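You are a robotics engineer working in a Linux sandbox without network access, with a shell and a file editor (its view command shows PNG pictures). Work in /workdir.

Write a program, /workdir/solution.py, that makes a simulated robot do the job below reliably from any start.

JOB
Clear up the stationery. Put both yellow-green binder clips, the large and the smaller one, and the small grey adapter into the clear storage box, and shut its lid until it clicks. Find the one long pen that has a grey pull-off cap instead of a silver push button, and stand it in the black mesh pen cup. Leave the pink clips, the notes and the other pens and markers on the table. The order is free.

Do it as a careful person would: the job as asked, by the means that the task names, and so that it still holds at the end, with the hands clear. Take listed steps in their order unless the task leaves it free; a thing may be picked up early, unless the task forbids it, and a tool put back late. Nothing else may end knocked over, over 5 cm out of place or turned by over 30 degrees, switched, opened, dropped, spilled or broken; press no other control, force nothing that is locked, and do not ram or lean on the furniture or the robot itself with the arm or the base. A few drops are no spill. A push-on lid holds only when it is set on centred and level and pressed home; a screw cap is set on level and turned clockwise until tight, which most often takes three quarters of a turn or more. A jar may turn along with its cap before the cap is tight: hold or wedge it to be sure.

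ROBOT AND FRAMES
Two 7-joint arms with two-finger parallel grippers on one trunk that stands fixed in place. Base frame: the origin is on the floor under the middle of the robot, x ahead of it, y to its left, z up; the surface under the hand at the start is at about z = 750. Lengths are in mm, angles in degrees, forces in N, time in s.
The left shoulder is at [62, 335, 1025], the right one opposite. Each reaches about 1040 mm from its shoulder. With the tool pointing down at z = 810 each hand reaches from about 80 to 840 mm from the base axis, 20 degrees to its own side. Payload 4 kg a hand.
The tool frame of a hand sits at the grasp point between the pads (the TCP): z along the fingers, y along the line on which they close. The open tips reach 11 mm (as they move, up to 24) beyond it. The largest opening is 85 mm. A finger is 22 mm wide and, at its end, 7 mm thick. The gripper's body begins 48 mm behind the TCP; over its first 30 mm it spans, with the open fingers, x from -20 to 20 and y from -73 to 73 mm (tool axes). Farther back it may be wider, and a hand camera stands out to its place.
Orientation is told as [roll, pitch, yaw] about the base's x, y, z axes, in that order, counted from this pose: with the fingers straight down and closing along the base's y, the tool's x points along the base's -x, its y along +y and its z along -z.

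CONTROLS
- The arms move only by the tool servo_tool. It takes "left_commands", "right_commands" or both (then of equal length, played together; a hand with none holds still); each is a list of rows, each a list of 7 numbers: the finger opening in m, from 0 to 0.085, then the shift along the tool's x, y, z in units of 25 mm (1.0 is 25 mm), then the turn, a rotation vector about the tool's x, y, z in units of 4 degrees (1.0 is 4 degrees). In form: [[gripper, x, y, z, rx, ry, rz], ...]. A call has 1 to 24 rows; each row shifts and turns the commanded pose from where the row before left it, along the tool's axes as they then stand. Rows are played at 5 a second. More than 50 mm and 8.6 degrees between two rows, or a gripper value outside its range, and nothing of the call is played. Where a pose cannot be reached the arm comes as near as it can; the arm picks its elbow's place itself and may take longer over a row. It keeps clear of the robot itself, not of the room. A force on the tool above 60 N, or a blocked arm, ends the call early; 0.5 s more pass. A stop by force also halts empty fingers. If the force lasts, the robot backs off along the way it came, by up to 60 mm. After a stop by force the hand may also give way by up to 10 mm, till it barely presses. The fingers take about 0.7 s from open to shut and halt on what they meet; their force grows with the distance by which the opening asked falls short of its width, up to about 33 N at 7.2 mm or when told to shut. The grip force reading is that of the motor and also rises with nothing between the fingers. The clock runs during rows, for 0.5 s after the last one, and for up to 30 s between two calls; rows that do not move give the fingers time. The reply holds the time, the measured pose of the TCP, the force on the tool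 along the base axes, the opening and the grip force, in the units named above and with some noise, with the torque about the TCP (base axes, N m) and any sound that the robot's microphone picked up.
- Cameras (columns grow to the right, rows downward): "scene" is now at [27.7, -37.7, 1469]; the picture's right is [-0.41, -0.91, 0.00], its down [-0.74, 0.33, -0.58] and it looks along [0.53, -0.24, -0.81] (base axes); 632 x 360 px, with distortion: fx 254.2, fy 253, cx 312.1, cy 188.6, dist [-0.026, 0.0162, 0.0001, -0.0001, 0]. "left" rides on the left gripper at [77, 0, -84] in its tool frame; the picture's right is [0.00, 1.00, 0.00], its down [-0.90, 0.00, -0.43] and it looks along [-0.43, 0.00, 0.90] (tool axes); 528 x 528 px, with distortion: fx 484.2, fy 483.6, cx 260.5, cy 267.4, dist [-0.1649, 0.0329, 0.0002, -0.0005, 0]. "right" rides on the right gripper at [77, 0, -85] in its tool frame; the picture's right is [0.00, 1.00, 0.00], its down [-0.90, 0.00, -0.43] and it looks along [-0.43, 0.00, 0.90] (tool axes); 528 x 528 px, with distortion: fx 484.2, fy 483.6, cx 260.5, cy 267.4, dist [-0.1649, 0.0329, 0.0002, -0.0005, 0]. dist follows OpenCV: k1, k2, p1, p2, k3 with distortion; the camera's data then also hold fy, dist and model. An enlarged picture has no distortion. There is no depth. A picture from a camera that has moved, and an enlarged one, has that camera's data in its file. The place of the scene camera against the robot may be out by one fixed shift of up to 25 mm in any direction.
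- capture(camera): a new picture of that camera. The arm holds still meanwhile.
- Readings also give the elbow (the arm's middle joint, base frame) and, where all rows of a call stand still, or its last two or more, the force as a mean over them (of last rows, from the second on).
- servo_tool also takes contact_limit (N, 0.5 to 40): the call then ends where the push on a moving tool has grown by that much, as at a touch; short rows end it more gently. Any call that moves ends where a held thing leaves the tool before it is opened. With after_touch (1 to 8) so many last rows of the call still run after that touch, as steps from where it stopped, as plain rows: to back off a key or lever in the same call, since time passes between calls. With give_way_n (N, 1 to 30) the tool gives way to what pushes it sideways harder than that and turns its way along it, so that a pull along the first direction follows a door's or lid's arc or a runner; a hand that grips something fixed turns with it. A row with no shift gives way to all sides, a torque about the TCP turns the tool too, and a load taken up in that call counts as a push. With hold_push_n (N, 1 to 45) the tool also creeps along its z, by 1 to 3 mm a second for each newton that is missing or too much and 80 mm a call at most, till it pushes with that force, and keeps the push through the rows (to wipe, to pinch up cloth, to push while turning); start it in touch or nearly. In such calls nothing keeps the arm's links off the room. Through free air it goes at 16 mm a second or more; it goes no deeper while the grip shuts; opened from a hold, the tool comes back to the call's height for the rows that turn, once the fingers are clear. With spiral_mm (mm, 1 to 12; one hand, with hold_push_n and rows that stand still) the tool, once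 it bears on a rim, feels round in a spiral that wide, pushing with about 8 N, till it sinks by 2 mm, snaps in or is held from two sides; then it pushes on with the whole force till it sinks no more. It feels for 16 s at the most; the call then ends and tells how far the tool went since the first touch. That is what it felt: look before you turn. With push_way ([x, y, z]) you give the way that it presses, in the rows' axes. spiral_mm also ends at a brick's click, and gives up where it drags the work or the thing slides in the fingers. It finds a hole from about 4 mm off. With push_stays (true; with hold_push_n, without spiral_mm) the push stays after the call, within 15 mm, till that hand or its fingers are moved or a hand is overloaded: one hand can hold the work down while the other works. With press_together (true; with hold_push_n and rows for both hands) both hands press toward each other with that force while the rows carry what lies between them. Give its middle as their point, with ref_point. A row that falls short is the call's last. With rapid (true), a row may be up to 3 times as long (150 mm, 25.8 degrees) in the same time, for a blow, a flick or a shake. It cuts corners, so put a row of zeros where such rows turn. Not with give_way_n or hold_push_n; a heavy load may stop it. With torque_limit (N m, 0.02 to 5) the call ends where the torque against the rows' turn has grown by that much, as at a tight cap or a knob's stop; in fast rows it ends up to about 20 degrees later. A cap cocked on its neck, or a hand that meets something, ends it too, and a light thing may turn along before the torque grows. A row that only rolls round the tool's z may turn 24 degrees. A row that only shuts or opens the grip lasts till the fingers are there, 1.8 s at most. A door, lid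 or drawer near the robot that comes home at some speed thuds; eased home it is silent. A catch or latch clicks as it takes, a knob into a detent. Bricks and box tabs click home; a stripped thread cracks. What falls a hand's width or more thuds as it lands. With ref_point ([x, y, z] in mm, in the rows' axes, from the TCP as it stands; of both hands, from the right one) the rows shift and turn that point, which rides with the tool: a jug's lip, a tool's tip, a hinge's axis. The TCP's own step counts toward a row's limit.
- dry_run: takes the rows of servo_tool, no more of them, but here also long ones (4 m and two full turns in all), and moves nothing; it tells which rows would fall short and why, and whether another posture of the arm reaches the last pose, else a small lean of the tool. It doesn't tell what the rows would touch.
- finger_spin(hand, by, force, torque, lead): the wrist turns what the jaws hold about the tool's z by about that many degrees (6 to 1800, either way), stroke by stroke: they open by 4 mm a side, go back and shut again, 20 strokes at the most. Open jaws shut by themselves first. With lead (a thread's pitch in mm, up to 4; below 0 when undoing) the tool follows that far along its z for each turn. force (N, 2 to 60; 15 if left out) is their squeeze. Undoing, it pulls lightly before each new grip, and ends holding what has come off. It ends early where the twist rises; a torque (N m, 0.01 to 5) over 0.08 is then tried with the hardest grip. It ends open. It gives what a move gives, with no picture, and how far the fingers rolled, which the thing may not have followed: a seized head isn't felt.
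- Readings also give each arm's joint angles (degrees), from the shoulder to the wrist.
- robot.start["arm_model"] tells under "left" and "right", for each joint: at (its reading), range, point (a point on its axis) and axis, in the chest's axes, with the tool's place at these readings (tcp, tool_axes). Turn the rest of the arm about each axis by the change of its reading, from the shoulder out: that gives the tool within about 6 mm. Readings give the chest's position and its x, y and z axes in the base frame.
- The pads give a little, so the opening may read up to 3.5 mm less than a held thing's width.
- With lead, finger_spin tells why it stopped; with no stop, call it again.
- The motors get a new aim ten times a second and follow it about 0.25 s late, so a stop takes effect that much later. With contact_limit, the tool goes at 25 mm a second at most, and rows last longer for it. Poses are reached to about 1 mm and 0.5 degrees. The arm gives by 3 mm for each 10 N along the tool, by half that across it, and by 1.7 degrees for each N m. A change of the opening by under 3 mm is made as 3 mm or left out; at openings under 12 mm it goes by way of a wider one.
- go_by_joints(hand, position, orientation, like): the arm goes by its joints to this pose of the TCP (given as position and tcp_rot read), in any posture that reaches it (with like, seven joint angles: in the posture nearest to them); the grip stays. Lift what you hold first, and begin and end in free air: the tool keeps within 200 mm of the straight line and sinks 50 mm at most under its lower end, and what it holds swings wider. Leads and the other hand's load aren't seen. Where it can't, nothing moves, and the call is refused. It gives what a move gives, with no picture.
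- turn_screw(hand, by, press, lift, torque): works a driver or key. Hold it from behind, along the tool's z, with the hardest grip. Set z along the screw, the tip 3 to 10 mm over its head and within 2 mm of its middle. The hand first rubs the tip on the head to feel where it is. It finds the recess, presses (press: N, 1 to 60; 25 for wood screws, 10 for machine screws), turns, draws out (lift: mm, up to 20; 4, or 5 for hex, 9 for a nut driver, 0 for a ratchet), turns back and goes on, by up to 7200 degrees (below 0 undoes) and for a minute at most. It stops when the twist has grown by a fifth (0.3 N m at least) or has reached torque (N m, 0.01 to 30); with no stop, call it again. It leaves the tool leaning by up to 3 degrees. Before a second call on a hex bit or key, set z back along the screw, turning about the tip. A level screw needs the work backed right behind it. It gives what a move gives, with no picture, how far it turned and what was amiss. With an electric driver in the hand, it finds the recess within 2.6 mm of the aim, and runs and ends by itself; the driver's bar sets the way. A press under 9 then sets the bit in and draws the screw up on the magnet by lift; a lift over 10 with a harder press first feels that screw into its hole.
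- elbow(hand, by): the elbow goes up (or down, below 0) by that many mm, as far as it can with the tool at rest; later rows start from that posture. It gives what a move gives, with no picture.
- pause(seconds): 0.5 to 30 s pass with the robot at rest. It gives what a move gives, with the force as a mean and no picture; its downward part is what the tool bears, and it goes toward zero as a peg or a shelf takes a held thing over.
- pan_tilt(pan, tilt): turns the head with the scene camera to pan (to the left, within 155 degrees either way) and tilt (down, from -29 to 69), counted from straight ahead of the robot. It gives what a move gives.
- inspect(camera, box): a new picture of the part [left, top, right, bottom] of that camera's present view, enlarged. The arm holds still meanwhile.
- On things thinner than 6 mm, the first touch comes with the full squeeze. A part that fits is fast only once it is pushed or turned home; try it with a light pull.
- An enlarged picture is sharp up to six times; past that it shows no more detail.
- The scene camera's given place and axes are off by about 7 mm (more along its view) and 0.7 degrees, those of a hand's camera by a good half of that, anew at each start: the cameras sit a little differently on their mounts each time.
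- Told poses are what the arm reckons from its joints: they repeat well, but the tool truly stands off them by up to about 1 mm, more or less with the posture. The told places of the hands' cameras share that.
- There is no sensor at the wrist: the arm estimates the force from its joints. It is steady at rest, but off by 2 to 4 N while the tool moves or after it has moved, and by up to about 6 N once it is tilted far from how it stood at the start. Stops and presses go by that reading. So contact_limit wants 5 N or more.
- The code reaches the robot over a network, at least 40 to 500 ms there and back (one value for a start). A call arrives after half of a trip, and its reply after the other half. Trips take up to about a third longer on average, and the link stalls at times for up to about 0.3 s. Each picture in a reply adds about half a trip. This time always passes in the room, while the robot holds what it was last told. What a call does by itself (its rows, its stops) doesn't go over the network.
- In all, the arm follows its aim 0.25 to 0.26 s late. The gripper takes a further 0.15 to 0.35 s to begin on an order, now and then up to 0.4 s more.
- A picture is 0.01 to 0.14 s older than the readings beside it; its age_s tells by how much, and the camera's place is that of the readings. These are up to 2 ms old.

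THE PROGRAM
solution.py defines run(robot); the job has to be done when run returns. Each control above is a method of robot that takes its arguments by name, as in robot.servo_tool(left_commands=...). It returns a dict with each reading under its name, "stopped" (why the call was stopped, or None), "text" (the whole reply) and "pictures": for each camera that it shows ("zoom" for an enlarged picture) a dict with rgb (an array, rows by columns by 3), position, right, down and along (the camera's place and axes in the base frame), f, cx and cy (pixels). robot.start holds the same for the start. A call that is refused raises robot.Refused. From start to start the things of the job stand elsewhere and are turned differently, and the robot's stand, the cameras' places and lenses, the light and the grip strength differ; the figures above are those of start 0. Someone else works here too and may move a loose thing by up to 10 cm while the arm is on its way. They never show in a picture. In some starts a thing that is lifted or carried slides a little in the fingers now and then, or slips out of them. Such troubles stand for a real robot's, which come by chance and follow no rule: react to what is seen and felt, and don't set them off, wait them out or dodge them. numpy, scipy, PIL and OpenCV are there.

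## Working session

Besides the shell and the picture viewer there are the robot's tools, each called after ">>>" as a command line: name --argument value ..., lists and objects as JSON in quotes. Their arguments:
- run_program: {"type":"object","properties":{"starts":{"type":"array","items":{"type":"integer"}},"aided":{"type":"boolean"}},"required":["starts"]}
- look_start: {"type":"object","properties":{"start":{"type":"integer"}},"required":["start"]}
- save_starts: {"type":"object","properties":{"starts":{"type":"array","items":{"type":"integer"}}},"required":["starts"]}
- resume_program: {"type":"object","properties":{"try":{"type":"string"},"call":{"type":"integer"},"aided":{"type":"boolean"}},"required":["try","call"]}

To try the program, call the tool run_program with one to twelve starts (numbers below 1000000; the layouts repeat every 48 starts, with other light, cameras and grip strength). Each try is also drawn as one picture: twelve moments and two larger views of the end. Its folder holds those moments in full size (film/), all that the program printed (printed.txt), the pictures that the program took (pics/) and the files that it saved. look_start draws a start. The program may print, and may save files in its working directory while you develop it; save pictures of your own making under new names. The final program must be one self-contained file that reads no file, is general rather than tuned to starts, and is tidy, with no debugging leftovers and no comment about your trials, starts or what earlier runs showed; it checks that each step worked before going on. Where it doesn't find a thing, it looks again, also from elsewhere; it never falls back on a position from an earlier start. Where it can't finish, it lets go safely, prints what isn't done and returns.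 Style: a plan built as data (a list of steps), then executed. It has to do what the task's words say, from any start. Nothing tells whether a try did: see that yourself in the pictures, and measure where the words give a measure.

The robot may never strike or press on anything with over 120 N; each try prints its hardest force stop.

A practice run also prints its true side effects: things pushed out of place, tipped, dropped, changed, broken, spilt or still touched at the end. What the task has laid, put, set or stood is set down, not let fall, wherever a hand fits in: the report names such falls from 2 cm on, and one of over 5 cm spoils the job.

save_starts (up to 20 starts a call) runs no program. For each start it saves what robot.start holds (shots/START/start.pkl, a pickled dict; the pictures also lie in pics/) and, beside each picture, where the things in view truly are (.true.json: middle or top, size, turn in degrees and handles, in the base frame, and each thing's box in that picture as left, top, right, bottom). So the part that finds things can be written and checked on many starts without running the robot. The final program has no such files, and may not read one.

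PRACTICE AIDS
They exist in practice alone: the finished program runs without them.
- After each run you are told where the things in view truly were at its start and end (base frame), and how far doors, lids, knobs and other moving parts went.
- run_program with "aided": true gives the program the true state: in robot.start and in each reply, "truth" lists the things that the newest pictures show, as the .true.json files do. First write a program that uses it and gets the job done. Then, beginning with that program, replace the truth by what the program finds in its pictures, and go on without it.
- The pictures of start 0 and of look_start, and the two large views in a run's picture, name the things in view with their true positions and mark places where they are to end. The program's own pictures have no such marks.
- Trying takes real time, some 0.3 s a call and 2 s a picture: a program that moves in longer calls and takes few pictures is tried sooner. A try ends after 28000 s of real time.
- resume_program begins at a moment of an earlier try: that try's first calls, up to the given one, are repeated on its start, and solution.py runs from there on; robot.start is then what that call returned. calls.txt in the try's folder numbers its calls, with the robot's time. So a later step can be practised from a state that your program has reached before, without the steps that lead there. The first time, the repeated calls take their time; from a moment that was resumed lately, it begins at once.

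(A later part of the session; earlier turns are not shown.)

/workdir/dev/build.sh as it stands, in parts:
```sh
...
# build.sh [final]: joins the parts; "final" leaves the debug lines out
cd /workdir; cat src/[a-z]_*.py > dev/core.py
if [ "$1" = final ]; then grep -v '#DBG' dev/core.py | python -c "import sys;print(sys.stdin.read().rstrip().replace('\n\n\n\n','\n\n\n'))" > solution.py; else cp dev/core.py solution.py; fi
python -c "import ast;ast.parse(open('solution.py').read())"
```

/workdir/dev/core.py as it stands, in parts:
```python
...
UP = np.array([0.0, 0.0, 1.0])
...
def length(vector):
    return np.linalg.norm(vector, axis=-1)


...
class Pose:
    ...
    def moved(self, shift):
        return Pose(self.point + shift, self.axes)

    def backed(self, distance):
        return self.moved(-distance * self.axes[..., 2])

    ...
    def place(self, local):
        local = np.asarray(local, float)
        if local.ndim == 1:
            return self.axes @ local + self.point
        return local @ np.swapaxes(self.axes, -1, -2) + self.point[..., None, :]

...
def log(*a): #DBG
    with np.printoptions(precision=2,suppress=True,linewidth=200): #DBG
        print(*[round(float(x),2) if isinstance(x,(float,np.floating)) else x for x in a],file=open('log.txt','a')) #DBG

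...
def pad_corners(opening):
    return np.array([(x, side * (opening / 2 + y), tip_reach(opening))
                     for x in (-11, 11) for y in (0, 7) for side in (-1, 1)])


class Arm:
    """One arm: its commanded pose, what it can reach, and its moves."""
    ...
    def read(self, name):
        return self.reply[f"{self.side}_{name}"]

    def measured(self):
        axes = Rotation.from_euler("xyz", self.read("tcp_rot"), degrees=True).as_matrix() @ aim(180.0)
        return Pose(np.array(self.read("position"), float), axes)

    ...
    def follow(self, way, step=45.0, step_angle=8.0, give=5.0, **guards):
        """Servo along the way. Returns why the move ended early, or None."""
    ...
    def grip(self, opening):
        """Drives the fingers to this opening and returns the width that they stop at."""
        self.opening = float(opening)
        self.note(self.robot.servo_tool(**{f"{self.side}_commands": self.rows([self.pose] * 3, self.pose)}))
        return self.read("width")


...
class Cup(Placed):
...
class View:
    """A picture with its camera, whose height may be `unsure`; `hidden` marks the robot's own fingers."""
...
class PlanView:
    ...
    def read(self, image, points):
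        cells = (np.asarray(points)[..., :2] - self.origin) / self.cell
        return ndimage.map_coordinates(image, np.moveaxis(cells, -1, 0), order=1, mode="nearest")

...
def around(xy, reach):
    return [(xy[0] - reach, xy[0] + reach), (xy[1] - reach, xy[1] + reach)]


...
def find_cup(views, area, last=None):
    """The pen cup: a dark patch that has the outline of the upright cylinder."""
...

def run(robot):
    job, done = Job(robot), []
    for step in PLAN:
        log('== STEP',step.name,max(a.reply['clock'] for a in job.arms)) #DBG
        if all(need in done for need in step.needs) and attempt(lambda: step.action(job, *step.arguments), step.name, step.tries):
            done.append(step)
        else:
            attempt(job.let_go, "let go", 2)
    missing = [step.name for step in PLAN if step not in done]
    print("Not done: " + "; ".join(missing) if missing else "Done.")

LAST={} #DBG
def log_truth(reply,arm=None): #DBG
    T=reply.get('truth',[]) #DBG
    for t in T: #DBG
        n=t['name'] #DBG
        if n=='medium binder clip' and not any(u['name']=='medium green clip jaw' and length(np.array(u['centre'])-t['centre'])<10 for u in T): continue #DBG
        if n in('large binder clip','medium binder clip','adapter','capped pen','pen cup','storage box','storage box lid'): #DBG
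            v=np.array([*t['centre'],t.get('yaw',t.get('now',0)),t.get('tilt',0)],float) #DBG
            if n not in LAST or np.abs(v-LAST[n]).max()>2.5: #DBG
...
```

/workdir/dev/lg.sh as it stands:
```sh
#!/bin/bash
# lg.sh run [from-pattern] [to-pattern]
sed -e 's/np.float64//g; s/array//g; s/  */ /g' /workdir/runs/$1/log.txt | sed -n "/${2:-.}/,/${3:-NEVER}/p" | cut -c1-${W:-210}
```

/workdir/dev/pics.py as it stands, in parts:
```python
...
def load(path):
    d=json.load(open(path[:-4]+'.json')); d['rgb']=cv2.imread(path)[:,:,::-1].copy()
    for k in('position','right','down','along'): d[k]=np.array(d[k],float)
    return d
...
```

```bash
cd /workdir/dev && cat sheet.py; python - <<'E'
import glob
fs=[]
for d in sorted(glob.glob('../runs/014_*'))+sorted(glob.glob('../runs/013_*'))[:2]:
    f=[f for f in sorted(glob.glob(d+'/pics/*t.png'))]
    fs.append(f[-1])
print(' '.join(fs))
import subprocess
subprocess.run(['python','sheet.py','../viz/cupapp.png','4','0.6','-']+fs)
E
```

```text
import sys,glob,cv2,numpy as np
# usage: sheet.py out cols scale crop(x0,y0,x1,y1|-) files...
out,cols,sc,crop=sys.argv[1],int(sys.argv[2]),float(sys.argv[3]),sys.argv[4]
ims=[]
for f in sys.argv[5:]:
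    im=cv2.imread(f)
    if crop!='-':
        a=[int(v) for v in crop.split(',')]; im=im[a[1]:a[3],a[0]:a[2]]
    im=cv2.resize(im,None,fx=sc,fy=sc,interpolation=cv2.INTER_AREA if sc<1 else cv2.INTER_CUBIC)
    p=f.split('/'); lab=(p[1] if len(p)>2 else '')+' '+p[-1][:-4]
    cv2.putText(im,lab,(3,13),0,0.42,(0,255,255),1); ims.append(im)
h=max(i.shape[0] for i in ims); w=max(i.shape[1] for i in ims)
rows=(len(ims)+cols-1)//cols
S=np.zeros((rows*h,cols*w,3),np.uint8)
for k,i in enumerate(ims): S[k//cols*h:k//cols*h+i.shape[0],k%cols*w:k%cols*w+i.shape[1]]=i
cv2.imwrite(out,S)
../runs/014_start55/pics/167_left.png ../runs/014_start68/pics/170_left.png ../runs/014_start69/pics/167_left.png ../runs/014_start70/pics/234_left.png ../runs/014_start71/pics/169_left.png ../runs/014_start72/pics/185_left.png ../runs/014_start74/pics/192_left.png ../runs/014_start75/pics/170_left.png ../runs/014_start76/pics/536_left.png ../runs/014_start77/pics/189_left.png ../runs/013_start55/pics/311_left.png ../runs/013_start58/pics/172_left.png
```

View /workdir/viz/cupapp.png

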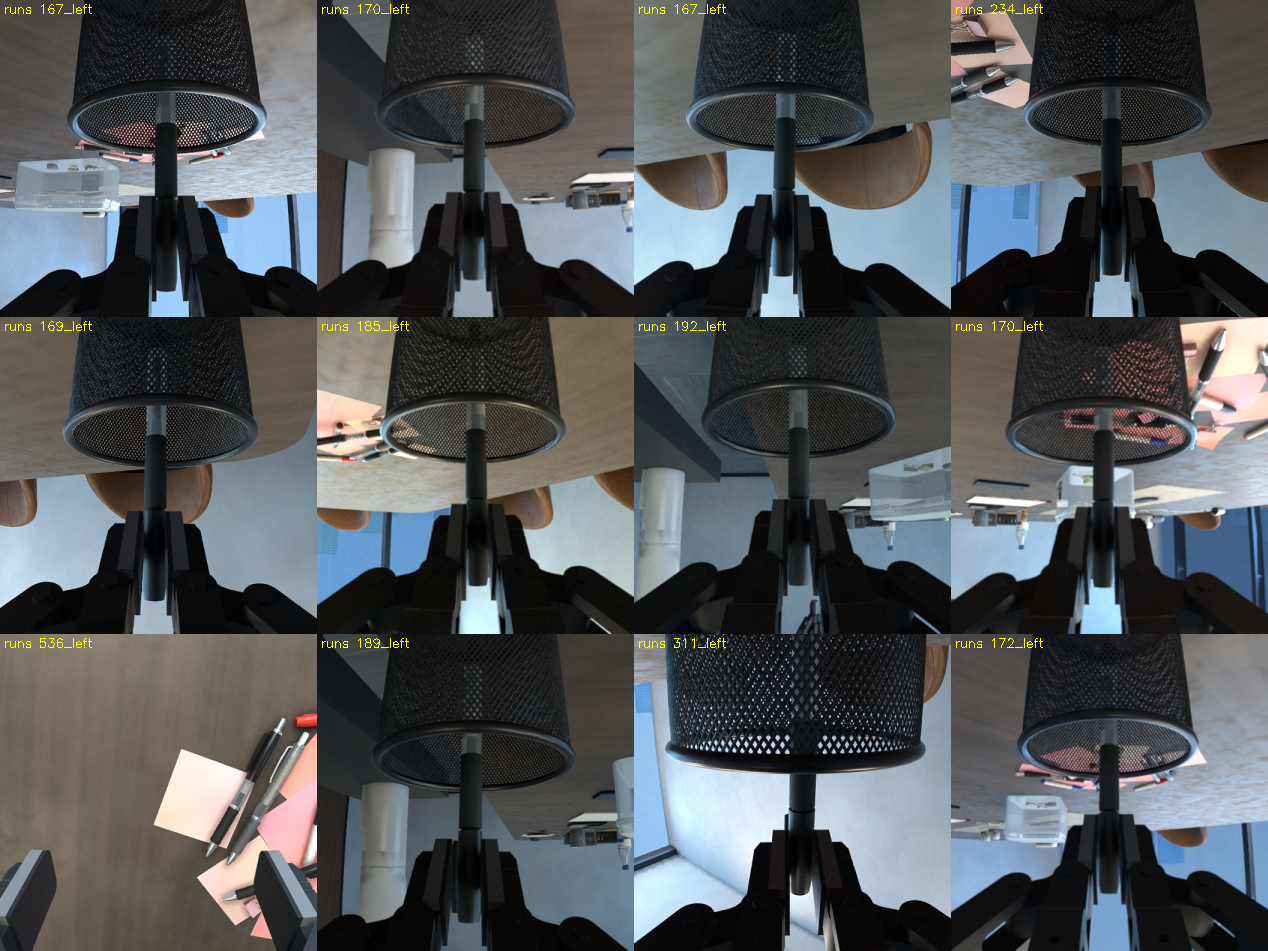

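```bash
cd /workdir/dev && cat > t15.py <<'E'
import core,glob,re,sys,time
from core import *
from pics import load
msgs=[]; core.log=lambda *a:msgs.append(a)
for d in sorted(glob.glob('../runs/01[234]_*')):
    L=open(d+'/log.txt').read()
    t=np.array(re.findall(r'TRUTH \S* pen cup \[([^\]]*)\]',L)[-1].split(),float)
    for f in sorted(glob.glob(d+'/pics/*t.png'))[::-1]:
        p=load(f)
        if p['along'][2]>-0.45 and length(p['position'][:2]-t[:2])<220: break
    else: continue
    v=View(p); o=[]
    for g in ((0,0),(15,0),(0,-30),(50,50),(-70,0)):
        c=find_cup([v],around(t[:2]+g,190),Cup(t[:2]+g)); o.append((max(msgs[-1][1]),*(msgs[-1][2]-t[:2]).round()))
    print(d[8:],np.array(o).tolist())
E
python t15.py
```

```text
012_start16 [[0.85, 1.0, 5.0], [0.85, 1.0, 5.0], [0.85, 1.0, 5.0], [0.86, 1.0, 5.0], [0.86, 1.0, 5.0]]
012_start2 [[0.57, 33.0, -8.0], [0.74, 20.0, -5.0], [0.57, 33.0, -8.0], [0.62, 27.0, -7.0], [0.57, 32.0, -8.0]]
012_start3 [[0.85, -1.0, -1.0], [0.85, -1.0, -1.0], [0.85, -1.0, -1.0], [0.85, -1.0, -1.0], [0.59, -1.0, -13.0]]
012_start4 [[0.66, -0.0, -16.0], [0.66, -0.0, -16.0], [0.66, -0.0, -16.0], [0.61, -3.0, -3.0], [0.74, -0.0, -17.0]]
012_start5 [[0.67, 5.0, -13.0], [0.67, 5.0, -13.0], [0.68, 10.0, -4.0], [0.68, 7.0, -2.0], [0.71, 10.0, -3.0]]
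012_start6 [[0.82, 2.0, -6.0], [0.82, 2.0, -6.0], [0.82, 2.0, -6.0], [0.82, 2.0, -6.0], [0.8, 2.0, -6.0]]
012_start7 [[0.69, 5.0, -2.0], [0.69, 5.0, -2.0], [0.69, 5.0, -2.0], [0.69, 5.0, -2.0], [0.68, 5.0, -2.0]]
012_start8 [[0.87, -0.0, -3.0], [0.87, -0.0, -3.0], [0.87, -0.0, -3.0], [0.87, -0.0, -3.0], [0.72, 4.0, -15.0]]
013_start55 [[0.79, 1.0, 2.0], [0.6, 48.0, 133.0], [0.59, 24.0, 68.0], [0.63, 50.0, 135.0], [0.61, 54.0, 146.0]]
013_start58 [[0.59, 6.0, -5.0], [0.58, 7.0, -5.0], [0.58, 7.0, -5.0], [0.58, 7.0, -5.0], [0.59, 7.0, -5.0]]
013_start59 [[0.5, 5.0, 1.0], [0.5, 5.0, 1.0], [0.5, 5.0, 1.0], [0.5, 5.0, 1.0], [0.56, -65.0, -6.0]]
013_start60 [[0.83, 2.0, 8.0], [0.83, 2.0, 8.0], [0.83, 2.0, 8.0], [0.83, 2.0, 8.0], [0.83, 2.0, 8.0]]
013_start61 [[0.78, 2.0, -3.0], [0.78, 2.0, -3.0], [0.76, 2.0, -3.0], [0.76, 2.0, -3.0], [0.78, 2.0, -3.0]]
013_start62 [[0.65, -2.0, -4.0], [0.65, -2.0, -4.0], [0.65, -2.0, -4.0], [0.65, -2.0, -4.0], [0.65, -2.0, -4.0]]
013_start63 [[0.84, 7.0, -6.0], [0.67, 13.0, -15.0], [0.67, 13.0, -15.0], [0.84, 7.0, -6.0], [0.84, 7.0, -6.0]]
013_start65 [[0.71, -19.0, 46.0], [0.71, -19.0, 46.0], [0.71, -19.0, 46.0], [0.72, -19.0, 46.0], [0.65, -21.0, 50.0]]
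013_start66 [[0.74, 4.0, -10.0], [0.74, 4.0, -10.0], [0.74, 4.0, -10.0], [0.72, 5.0, -12.0], [0.76, 4.0, -10.0]]
013_start67 [[0.89, -4.0, 3.0], [0.53, -12.0, -18.0], [0.89, -4.0, 3.0], [0.89, -4.0, 3.0], [0.46, -20.0, -38.0]]
014_start55 [[0.68, 11.0, -13.0], [0.71, 17.0, -1.0], [0.68, 11.0, -13.0], [0.69, 10.0, -11.0], [0.63, 10.0, -11.0]]
014_start68 [[0.78, 0.0, -3.0], [0.35, -53.0, -180.0], [0.47, 4.0, -21.0], [0.51, -14.0, -28.0], [0.49, -9.0, -19.0]]
014_start69 [[0.87, 5.0, 3.0], [0.87, 5.0, 3.0], [0.87, 5.0, 3.0], [0.87, 5.0, 3.0], [0.87, 5.0, 3.0]]
014_start70 [[0.69, 2.0, 3.0], [0.68, 2.0, 3.0], [0.68, 2.0, 3.0], [0.72, 2.0, 3.0], [0.69, 2.0, 3.0]]
014_start71 [[0.84, -0.0, -3.0], [0.8, -1.0, 7.0], [0.74, -1.0, 9.0], [0.78, -0.0, 7.0], [0.6, -1.0, 12.0]]
014_start72 [[0.7, 2.0, 4.0], [0.69, 2.0, 4.0], [0.69, 2.0, 4.0], [0.7, 2.0, 4.0], [0.69, 2.0, 4.0]]
014_start74 [[0.56, 1.0, 5.0], [0.41, 27.0, -187.0], [0.41, -3.0, -24.0], [0.54, 9.0, 12.0], [0.45, 38.0, -174.0]]
014_start75 [[0.78, -2.0, -5.0], [0.78, -2.0, -5.0], [0.78, -2.0, -5.0], [0.78, -2.0, -5.0], [0.79, -2.0, -5.0]]
014_start76 [[0.81, -0.0, 4.0], [0.81, -0.0, 4.0], [0.81, -0.0, 4.0], [0.8, -0.0, 4.0], [0.77, -2.0, 12.0]]
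014_start77 [[0.7, -2.0, 4.0], [0.73, 3.0, -24.0], [0.68, 3.0, -23.0], [0.66, -20.0, -26.0], [0.7, -2.0, 4.0]]
```

```bash
cd /workdir && W=190 dev/lg.sh 013_start63 "STEP stand" | grep -v "^camera\|^cup" | head -50; W=190 dev/lg.sh 014_start72 "STEP stand" | grep -v "^camera\|^cup" | head -24
```

```text
== STEP stand the capped pen in the cup 242.7
see capped pen [(([ 477., -227.]), 90, 11, 0.97)]
 TRUTH storage box lid [ 651. -133. 855. -0. 0.]
see capped pen [(([ 469.4, -234.4]), 90, 11, 1.0)]
approach left [ 467.77 -175.58 777.42] [-87.51 45.31 -81.55] cost 23.47 open 28.0 t 252.5
see capped pen [(([ 471.5, -231.8]), 90, 11, 0.97)]
corrected [2.1 2.6] 0.0
lowered None [ 0.53 -0.42 0.18] [1.5, -0.3, 1.8] w 28.4
grip 10.8 of 12 31.2 [1.7, -0.1, 1.9]
STOP left stopped in row 4 (left hand): the held thing left the tool; the commanded pose is now the [-0.22 -0.1 0.21] [0.1, 0.1, 1.1] 0.0
TROUBLE stand the capped pen in the cup the thing slipped out of the fingers
 TRUTH capped pen [ 467. -212. 755. 3. 90.]
see capped pen [(([ 465.32, -209.62]), 92, 11, 0.98)]
see capped pen [(([ 465.46, -212.03]), 93, 11, 0.99)]
approach left [ 462.87 -154.9 777.43] [-87.4 37.5 -87.4] cost 8.47 open 28.0 t 280.0
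see capped pen [(([ 466.21, -209.51]), 93, 11, 0.96)]
corrected [0.75 2.52] 0.41
lowered None [ 1.29 -0.7 0.57] [-0.3, -0.4, 0.3] w 27.6
grip 12.7 of 12 30.9 [0.3, 0.5, 1.7]
STOP left stopped in row 4 (left hand): the held thing left the tool; the commanded pose is now the [-0.45 0.05 -0.97] [0.1, -0.1, 0.1] 0.0
TROUBLE stand the capped pen in the cup the thing slipped out of the fingers
 TRUTH capped pen [ 467. -195. 755. 1. 90.]
see capped pen [(([ 465.64, -189.14]), 91, 11, 0.92)]
see capped pen [(([ 465.85, -194.2 ]), 92, 11, 0.98)]
approach left [ 463.88 -137.05 777.43] [-88.03 37.5 -88.03] cost 7.18 open 28.0 t 305.3
see capped pen [(([ 467.65, -191.6 ]), 90, 11, 0.97)]
corrected [1.8 2.6] -1.97
lowered None [0.15 0.42 0.07] [-0.6, -1.7, 0.7] w 27.6
grip 12.7 of 12 31.0 [-0.9, -1.5, 0.7]
 TRUTH capped pen [576. 327. 968. 112. 53.] in tool [33.81 0.96 55.32] model [31.69 1.97 52.59]
approach left [480.04 409.81 882.15] [140. 52.5 -40. ] cost 5.02 open 13.7 t 329.5
 TRUTH capped pen [ 498. 395. 842. -107. 0.] in tool [35.6 -0.99 54.56] model [31.69 1.97 52.59]
lowered None [0.16 0.79 0.15] [-1.2, -0.3, 0.0] w 12.7
 TRUTH capped pen [ 496. 395. 819. -107. 0.]
see capped pen []
== STEP take the hands clear 356.4
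== STEP stand the capped pen in the cup 226.2
see capped pen [(([ 474.5, -281.5]), 90, 11, 0.99)]
 TRUTH storage box lid [ 682. -297. 855. -0. 0.]
see capped pen [(([ 471.4, -280.5]), 90, 11, 0.98)]
approach left [ 471.4 -223.31 777.43] [-90. 37.5 -90. ] cost 7.33 open 28.0 t 235.3
see capped pen [(([ 472.3, -280.9]), 90, 11, 0.97)]
corrected [ 0.9 -0.4] 0.0
lowered None [-0.6 0.11 0.27] [-2.2, -0.2, 1.0] w 28.0
grip 10.4 of 12 42.7 [-1.5, 0.1, 3.6]
STOP left stopped in row 2 (left hand): the held thing left the tool; the commanded pose is now the [-0.4 0.55 0.2 ] [-1.0, -1.5, 0.7] 0.0
TROUBLE stand the capped pen in the cup the thing slipped out of the fingers
 TRUTH capped pen [ 453. -202. 755. -180. 90.]
see capped pen [(([ 452.9, -192.3]), 90, 11, 0.96)]
approach left [ 452.9 -135.11 777.43] [-90. 37.5 -90. ] cost 7.58 open 28.0 t 253.7
see capped pen [(([ 453.5, -198.4]), 90, 11, 0.95)]
corrected [ 0.6 -6.1] 0.0
lowered None [ 0.5 -0.09 0.87] [-1.1, -1.3, 1.6] w 28.0
grip 10.4 of 12 43.0 [-1.0, 0.2, 2.8]
 TRUTH capped pen [ 454. 111. 968. -129. 53.] in tool [34. 0.39 55.54] model [31.71 -0. 52.61]
approach left [403.59 190.04 882.19] [-150. 52.5 30. ] cost 5.32 open 11.4 t 272.7
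 TRUTH capped pen [424. 201. 842. 90. 1.] in tool [33.52 -0.86 55.48] model [31.71 -0. 52.61]
lowered None [-0.09 -0.04 0.91] [-1.5, -0.7, 0.9] w 10.4
 TRUTH capped pen [424. 199. 819. 93. 0.]
see capped pen []
```

```bash
cd /workdir && awk '$0 ~ /2(3[5-9]|4[0-9])\.[0-9]/' runs/014_start72/calls.txt | cut -c1-160 | head -30; grep -h -A1 "^lowered" runs/01[34]*/log.txt | grep -B1 "^grip .* of 1[02] " | grep -v '^--' | paste - - | sed 's/  */ /g' | cut -c1-150
```

```text
122 235.3 s servo_tool
123 235.3 s capture
124 235.8 s dry_run
125 238.9 s servo_tool
126 241.4 s servo_tool
127 244.1 s servo_tool
128 244.2 s capture
129 245.6 s servo_tool
130 247.2 s servo_tool
131 248.9 s servo_tool
lowered None [-0.2 -0.63 -0.52] [-1.0, 1.4, 0.3] w 27.9	grip 10.8 of 12 44.2 [0.4, 1.9, 2.6]
lowered None [-0.4 0.61 0.17] [-0.7, 2.0, -1.2] w 27.5	grip 10.5 of 12 43.6 [-1.0, 2.6, 0.8]
lowered None [0.2 0.31 0.37] [0.4, -1.4, 0.5] w 28.1	grip 13.0 of 12 43.5 [0.6, -1.4, 1.2]
lowered None [ 0.8 -0.69 -0.53] [-0.9, 1.6, -0.3] w 27.9	grip 12.7 of 12 21.8 [-0.9, 1.5, -0.1]
lowered None [-0.6 0.01 -0.13] [0.2, 0.9, 2.8] w 27.6	grip 12.8 of 12 29.9 [0.0, 1.0, 3.4]
lowered None [-0.3 0.11 -0.43] [0.2, -0.2, 0.6] w 28.4	grip 13.0 of 12 43.5 [0.0, -0.6, 1.2]
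lowered None [ 0.53 -0.42 0.18] [1.5, -0.3, 1.8] w 28.4	grip 10.8 of 12 31.2 [1.7, -0.1, 1.9]
lowered None [ 1.29 -0.7 0.57] [-0.3, -0.4, 0.3] w 27.6	grip 12.7 of 12 30.9 [0.3, 0.5, 1.7]
lowered None [0.15 0.42 0.07] [-0.6, -1.7, 0.7] w 27.6	grip 12.7 of 12 31.0 [-0.9, -1.5, 0.7]
lowered None [-0.22 -0.14 0.79] [0.2, 0.3, 1.0] w 28.1	grip 0.0 of 12 15.0 [-2.3, 0.3, 4.9]
lowered None [ 0.5 -0.18 -0.22] [1.4, 0.3, -0.8] w 26.0	grip 10.0 of 10 25.0 [1.5, 0.4, -0.6]
lowered None [ 0. -0.29 0.87] [1.6, -1.1, 0.9] w 27.5	grip 10.4 of 12 23.0 [1.3, -2.1, 3.9]
lowered None [0.4 0.61 0.67] [-2.5, -0.5, 1.5] w 28.1	grip 10.8 of 12 30.8 [-2.7, 0.3, 2.8]
lowered None [-0.2 -0.79 0.17] [0.0, 1.5, 0.4] w 27.9	grip 10.5 of 12 44.7 [0.4, 2.8, 2.2]
lowered None [ 0.4 -0.29 0.37] [0.0, 0.1, -1.1] w 28.1	grip 10.3 of 12 29.6 [1.0, 0.9, 1.8]
lowered None [-0.7 0.11 0.07] [-0.8, -0.9, -0.3] w 28.4	grip 12.8 of 12 29.1 [-1.2, -0.5, -0.7]
lowered None [ 0.19 -0.42 0.17] [-0.2, -0.5, -0.8] w 28.5	grip 10.5 of 12 35.1 [-0.6, 1.8, 2.0]
lowered None [ 0.9 -0.69 -0.23] [-1.1, -0.6, -1.9] w 28.5	grip 10.4 of 12 37.6 [-0.8, -0.8, -1.8]
lowered None [-0.6 0.11 0.27] [-2.2, -0.2, 1.0] w 28.0	grip 10.4 of 12 42.7 [-1.5, 0.1, 3.6]
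lowered None [ 0.5 -0.09 0.87] [-1.1, -1.3, 1.6] w 28.0	grip 10.4 of 12 43.0 [-1.0, 0.2, 2.8]
lowered None [-0.2 0.01 0.97] [-0.2, 0.3, 0.8] w 28.0	grip 10.5 of 12 22.8 [0.9, 1.5, 3.4]
lowered None [0.1 0.31 0.67] [-1.5, 1.9, -0.1] w 27.5	grip 10.5 of 12 22.7 [-2.1, 2.4, 3.5]
lowered None [0.1 0.79 0.17] [-0.6, -0.9, -0.4] w 26.0	grip 9.9 of 10 43.4 [-0.5, -0.7, -0.6]
lowered None [ 0.7 0.21 -0.33] [0.5, 1.4, 2.5] w 27.5	grip 12.8 of 12 23.0 [0.7, 1.3, 2.7]
```

```bash
cd /workdir && python - <<'E'
src=open('dev/core.py').read()
src=src[:src.index('def run(robot):')]+'''
def run(robot):
    S=robot.start
    arm=Arm.__new__(Arm); arm.robot=robot; arm.side='left'; arm.reply=S; arm.pose=arm.measured(); arm.opening=28.0; arm.load=None; arm.heard=[]
    p0=arm.pose
    print('start',p0.point,arm.read('force'), 'sharp corner z',p0.place(pad_corners(28.))[:,2].min())
    for k in range(7):
        arm.follow([p0.moved(-1.0*k*UP)]*3,give=50)
        print(k,arm.measured().point-p0.point,arm.read('force'),arm.read('width'))
    arm.follow([p0.moved(-1.5*UP)]*3,give=50)
    print('back',arm.measured().point-p0.point,arm.read('force'))
    print('grip',arm.grip(0),arm.read('force'),arm.measured().point-p0.point)
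    robot.capture(camera='left')
    for d in (15,30,55,110):
        print(arm.follow([p0.backed(d)],step=15,give=50),arm.read('width'),arm.read('force'))
        if d in(15,110): robot.inspect(camera='left',box=[180,260,350,430])
    robot.pause(seconds=20)
    print(arm.follow([arm.pose]),arm.read('width'))
'''
open('solution.py','w').write(src)
E
```

```text
(no output)
```

>>> resume_program --try "014_start72" --call 130 --aided true

```text
start 72: the program ran to its end; ended at 284 s after 18 calls; force stops 0; side effects: none; picture: runs/015_start72/film.png
truly, at the start (base frame, mm): large binder clip middle [456.0, 32.0, 754.0], turned 124.0 degrees; storage box middle [680.0, -293.0, 798.0], turned 114.0 degrees; medium binder clip middle [374.0, 79.0, 753.0], turned -16.0 degrees; adapter middle [476.0, -137.0, 756.0], turned 110.0 degrees; storage box lid middle [621.0, -161.0, 827.0], turned to 182.3 degrees (shut 0.0, open 182.0); capped pen middle [470.0, -285.0, 755.0], turned 0.0 degrees; pen cup middle [425.0, 200.0, 799.0], turned -87.0 degrees; medium green clip jaw middle [375.0, 78.0, 756.0], turned to -0.0 degrees (shut 0.0, open 36.0); upper medium green clip handle middle [397.0, 72.0, 754.0], turned to -0.0 degrees (shut 0.0, open 163.0); lower medium green clip handle middle [396.0, 72.0, 751.0], turned to -0.0 degrees (shut 0.0, open 163.0); upper large green clip handle middle [439.0, 57.0, 754.0], turned to -0.0 degrees (shut 0.0, open 162.0); large green clip jaw middle [455.0, 33.0, 758.0], turned to -0.0 degrees (shut 0.0, open 36.0); lower large green clip handle middle [439.0, 56.0, 752.0], turned to -0.0 degrees (shut 0.0, open 162.0)
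truly, at the end (base frame, mm): storage box middle [681.0, -295.0, 798.0], turned 114.0 degrees; storage box lid middle [682.0, -297.0, 855.0], turned to -0.0 degrees (shut 0.0, open 182.0); capped pen middle [485.0, -213.0, 755.0], turned 180.0 degrees; pen cup middle [425.0, 200.0, 799.0], turned -87.0 degrees; pen cap middle [484.0, -157.0, 756.0], turned 180.0 degrees; large green clip jaw middle [683.0, -295.0, 761.0], turned to -0.0 degrees (shut 0.0, open 36.0); memo note middle [657.0, 43.0, 750.0], its own corners [[638.0, -7.0, 750.0], [708.0, 24.0, 750.0], [677.0, 93.0, 750.0], [607.0, 63.0, 750.0]], 100% lying open; gel pen middle [688.0, 58.0, 755.0], turned 113.0 degrees; memo note middle [746.0, 30.0, 750.0], its own corners [[785.0, 66.0, 750.0], [709.0, 69.0, 750.0], [707.0, -7.0, 750.0], [783.0, -10.0, 750.0]], 100% lying open; medium pink clip jaw middle [704.0, 85.0, 756.0], turned to -0.0 degrees (shut 0.0, open 36.0); memo note middle [646.0, 145.0, 750.0], its own corners [[678.0, 102.0, 750.0], [690.0, 177.0, 750.0], [614.0, 189.0, 750.0], [603.0, 114.0, 750.0]], 100% lying open; memo note middle [693.0, 117.0, 751.0], its own corners [[728.0, 158.0, 750.0], [653.0, 152.0, 751.0], [659.0, 77.0, 756.0], [734.0, 82.0, 750.0]], 100% lying open; phone middle [640.0, -482.0, 754.0], turned 84.0 degrees; gel pen middle [786.0, 75.0, 756.0], turned 46.0 degrees; black marker middle [726.0, 150.0, 756.0], turned -90.0 degrees; gel pen middle [692.0, 173.0, 763.0], turned -151.0 degrees
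truly, parts that move: storage box lid turns from 0 (shut) to 182 (open) degrees: 182.3 at the start, -0 to 182.3 on the way, -0 at the end; medium green clip jaw turns from 0 (shut) to 36 (open) degrees: -0 at the start, -0 to -0 on the way, -0 at the end; upper medium green clip handle turns from 0 (shut) to 163 (open) degrees: -0 at the start, -0 to -0 on the way, -0 at the end; lower medium green clip handle turns from 0 (shut) to 163 (open) degrees: -0 at the start, -0 to -0 on the way, -0 at the end; upper large green clip handle turns from 0 (shut) to 162 (open) degrees: -0 at the start, -0 to -0 on the way, -0 at the end; large green clip jaw turns from 0 (shut) to 36 (open) degrees: -0 at the start, -0 to -0 on the way, -0 at the end; lower large green clip handle turns from 0 (shut) to 162 (open) degrees: -0 at the start, -0 to -0 on the way, -0 at the end; black pen button slides from 0 (shut) to 7 (open) mm: -0 at the start, -0 to -0 on the way, -0 at the end
start [ 471.8 -223.8  777.6] [-2.2, -0.2, 1.0] sharp corner z 751.938604412966
0 [0.1 0.  0.3] [-2.2, -0.2, 1.0] 28.0
1 [ 0.   0.3 -0.9] [-0.8, 0.7, 2.2] 28.0
2 [-0.1  0.2 -1.9] [-0.6, -0.3, 1.6] 28.0
3 [ 0.1  0.1 -2.4] [-0.7, -0.4, 2.3] 28.0
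4 [ 0.1  0.1 -2.4] [-1.0, -0.3, 3.6] 28.0
5 [ 0.1  0.1 -2.4] [-1.4, 0.3, 5.2] 28.0
6 [ 0.1  0.2 -2.4] [-1.7, 0.9, 6.6] 28.0
back [ 0.   0.2 -1.6] [-1.2, -0.6, 1.5]
grip 12.9 [-1.2, -0.7, 1.9] [-0.1  0.3 -1.2]
None 12.9 [-1.4, -0.9, 0.5]
None 12.9 [-1.3, -0.9, -0.2]
None 12.9 [-2.2, -0.2, -0.4]
stopped in row 4 (left hand): the held thing left the tool; the commanded pose is now the measured one 0.0 [-1.7, -1.0, 0.4]
None 0.0
```

```bash
cd /workdir && W=190 dev/lg.sh 013_start65 "STEP stand" | grep -v "^camera\|^cup" | head -24; grep "TRUTH.*capped" runs/013_start65/log.txt | head; ls runs/013_start65/pics | grep png | tail -22 | tr '\n' ' '
```

```text
== STEP stand the capped pen in the cup 194.7
see capped pen [(([ 422.5, -280. ]), 90, 11, 0.97)]
 TRUTH storage box lid [ 596. -196. 855. -0. 0.]
see capped pen [(([ 422.7, -281.7]), 90, 11, 0.96)]
approach right [ 422.7 -332.56 778.14] [90. 22.5 90. ] cost 47.32 open 26.0 t 198.7
see capped pen [(([ 420.9, -281.5]), 90, 11, 0.03)]
see capped pen [(([ 422.6, -281.9]), 90, 11, 0.98)]
approach left [ 419.62 -230.46 780.21] [-89.21 14.12 -31.55] cost 47.14 open 28.0 t 224.2
see capped pen [(([ 423.2, -278.4]), 90, 11, 0.03)]
lowered None [-0.22 -0.14 0.79] [0.2, 0.3, 1.0] w 28.1
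grip 0.0 of 12 15.0 [-2.3, 0.3, 4.9]
TROUBLE stand the capped pen in the cup the fingers closed to 0 mm, not to the 12 mm of the capped pen
see capped pen [(([ 423.7, -282.7]), 90, 11, 0.98)]
approach right [ 423.7 -334.52 778.02] [90. 30. 90.] cost 47.21 open 26.0 t 219.1
see capped pen [(([ 422.2, -278.3]), 90, 11, 0.9)]
corrected [-1.5 4.4] 0.0
lowered None [ 0.5 -0.18 -0.22] [1.4, 0.3, -0.8] w 26.0
grip 10.0 of 10 25.0 [1.5, 0.4, -0.6]
 TRUTH capped pen [542. 76. 979. -33. 121.] in tool [26.22 -0.6 43.06] model [33.37 -0. 45.84]
approach right [459.73 79.18 876.82] [-80. 60. 100.] cost 5.41 open 11.0 t 268.1
 TRUTH capped pen [ 456. 103. 851. -153. 179.] in tool [26.86 -0.51 43.68] model [33.37 -0. 45.84]
lowered None [ 0.27 0.32 -0.12] [3.3, 0.2, -1.1] w 9.5
 TRUTH capped pen [ 455. 105. 830. -154. 180.]
see capped pen []
   TRUTH  capped pen [ 420. -285.  755.    0.   90.]
   TRUTH  capped pen [542.  76. 979. -33. 121.] in tool [26.22 -0.6  43.06] model [33.37 -0.   45.84]
   TRUTH  capped pen [ 456.  103.  851. -153.  179.] in tool [26.86 -0.51 43.68] model [33.37 -0.   45.84]
   TRUTH  capped pen [ 455.  105.  830. -154.  180.]
058_right.png 068_right.png 080_right.png 084_right.png 090_right.png 099_right.png 111_right.png 114_right.png 131_right.png 143_left.png 151_right.png 158_left.png 164_left.png 174_left.png 181_right.png 190_right.png 195_right.png 203_zoom.png 204_zoom.png 205_zoom.png 206_zoom.png 207_zoom.png 
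```

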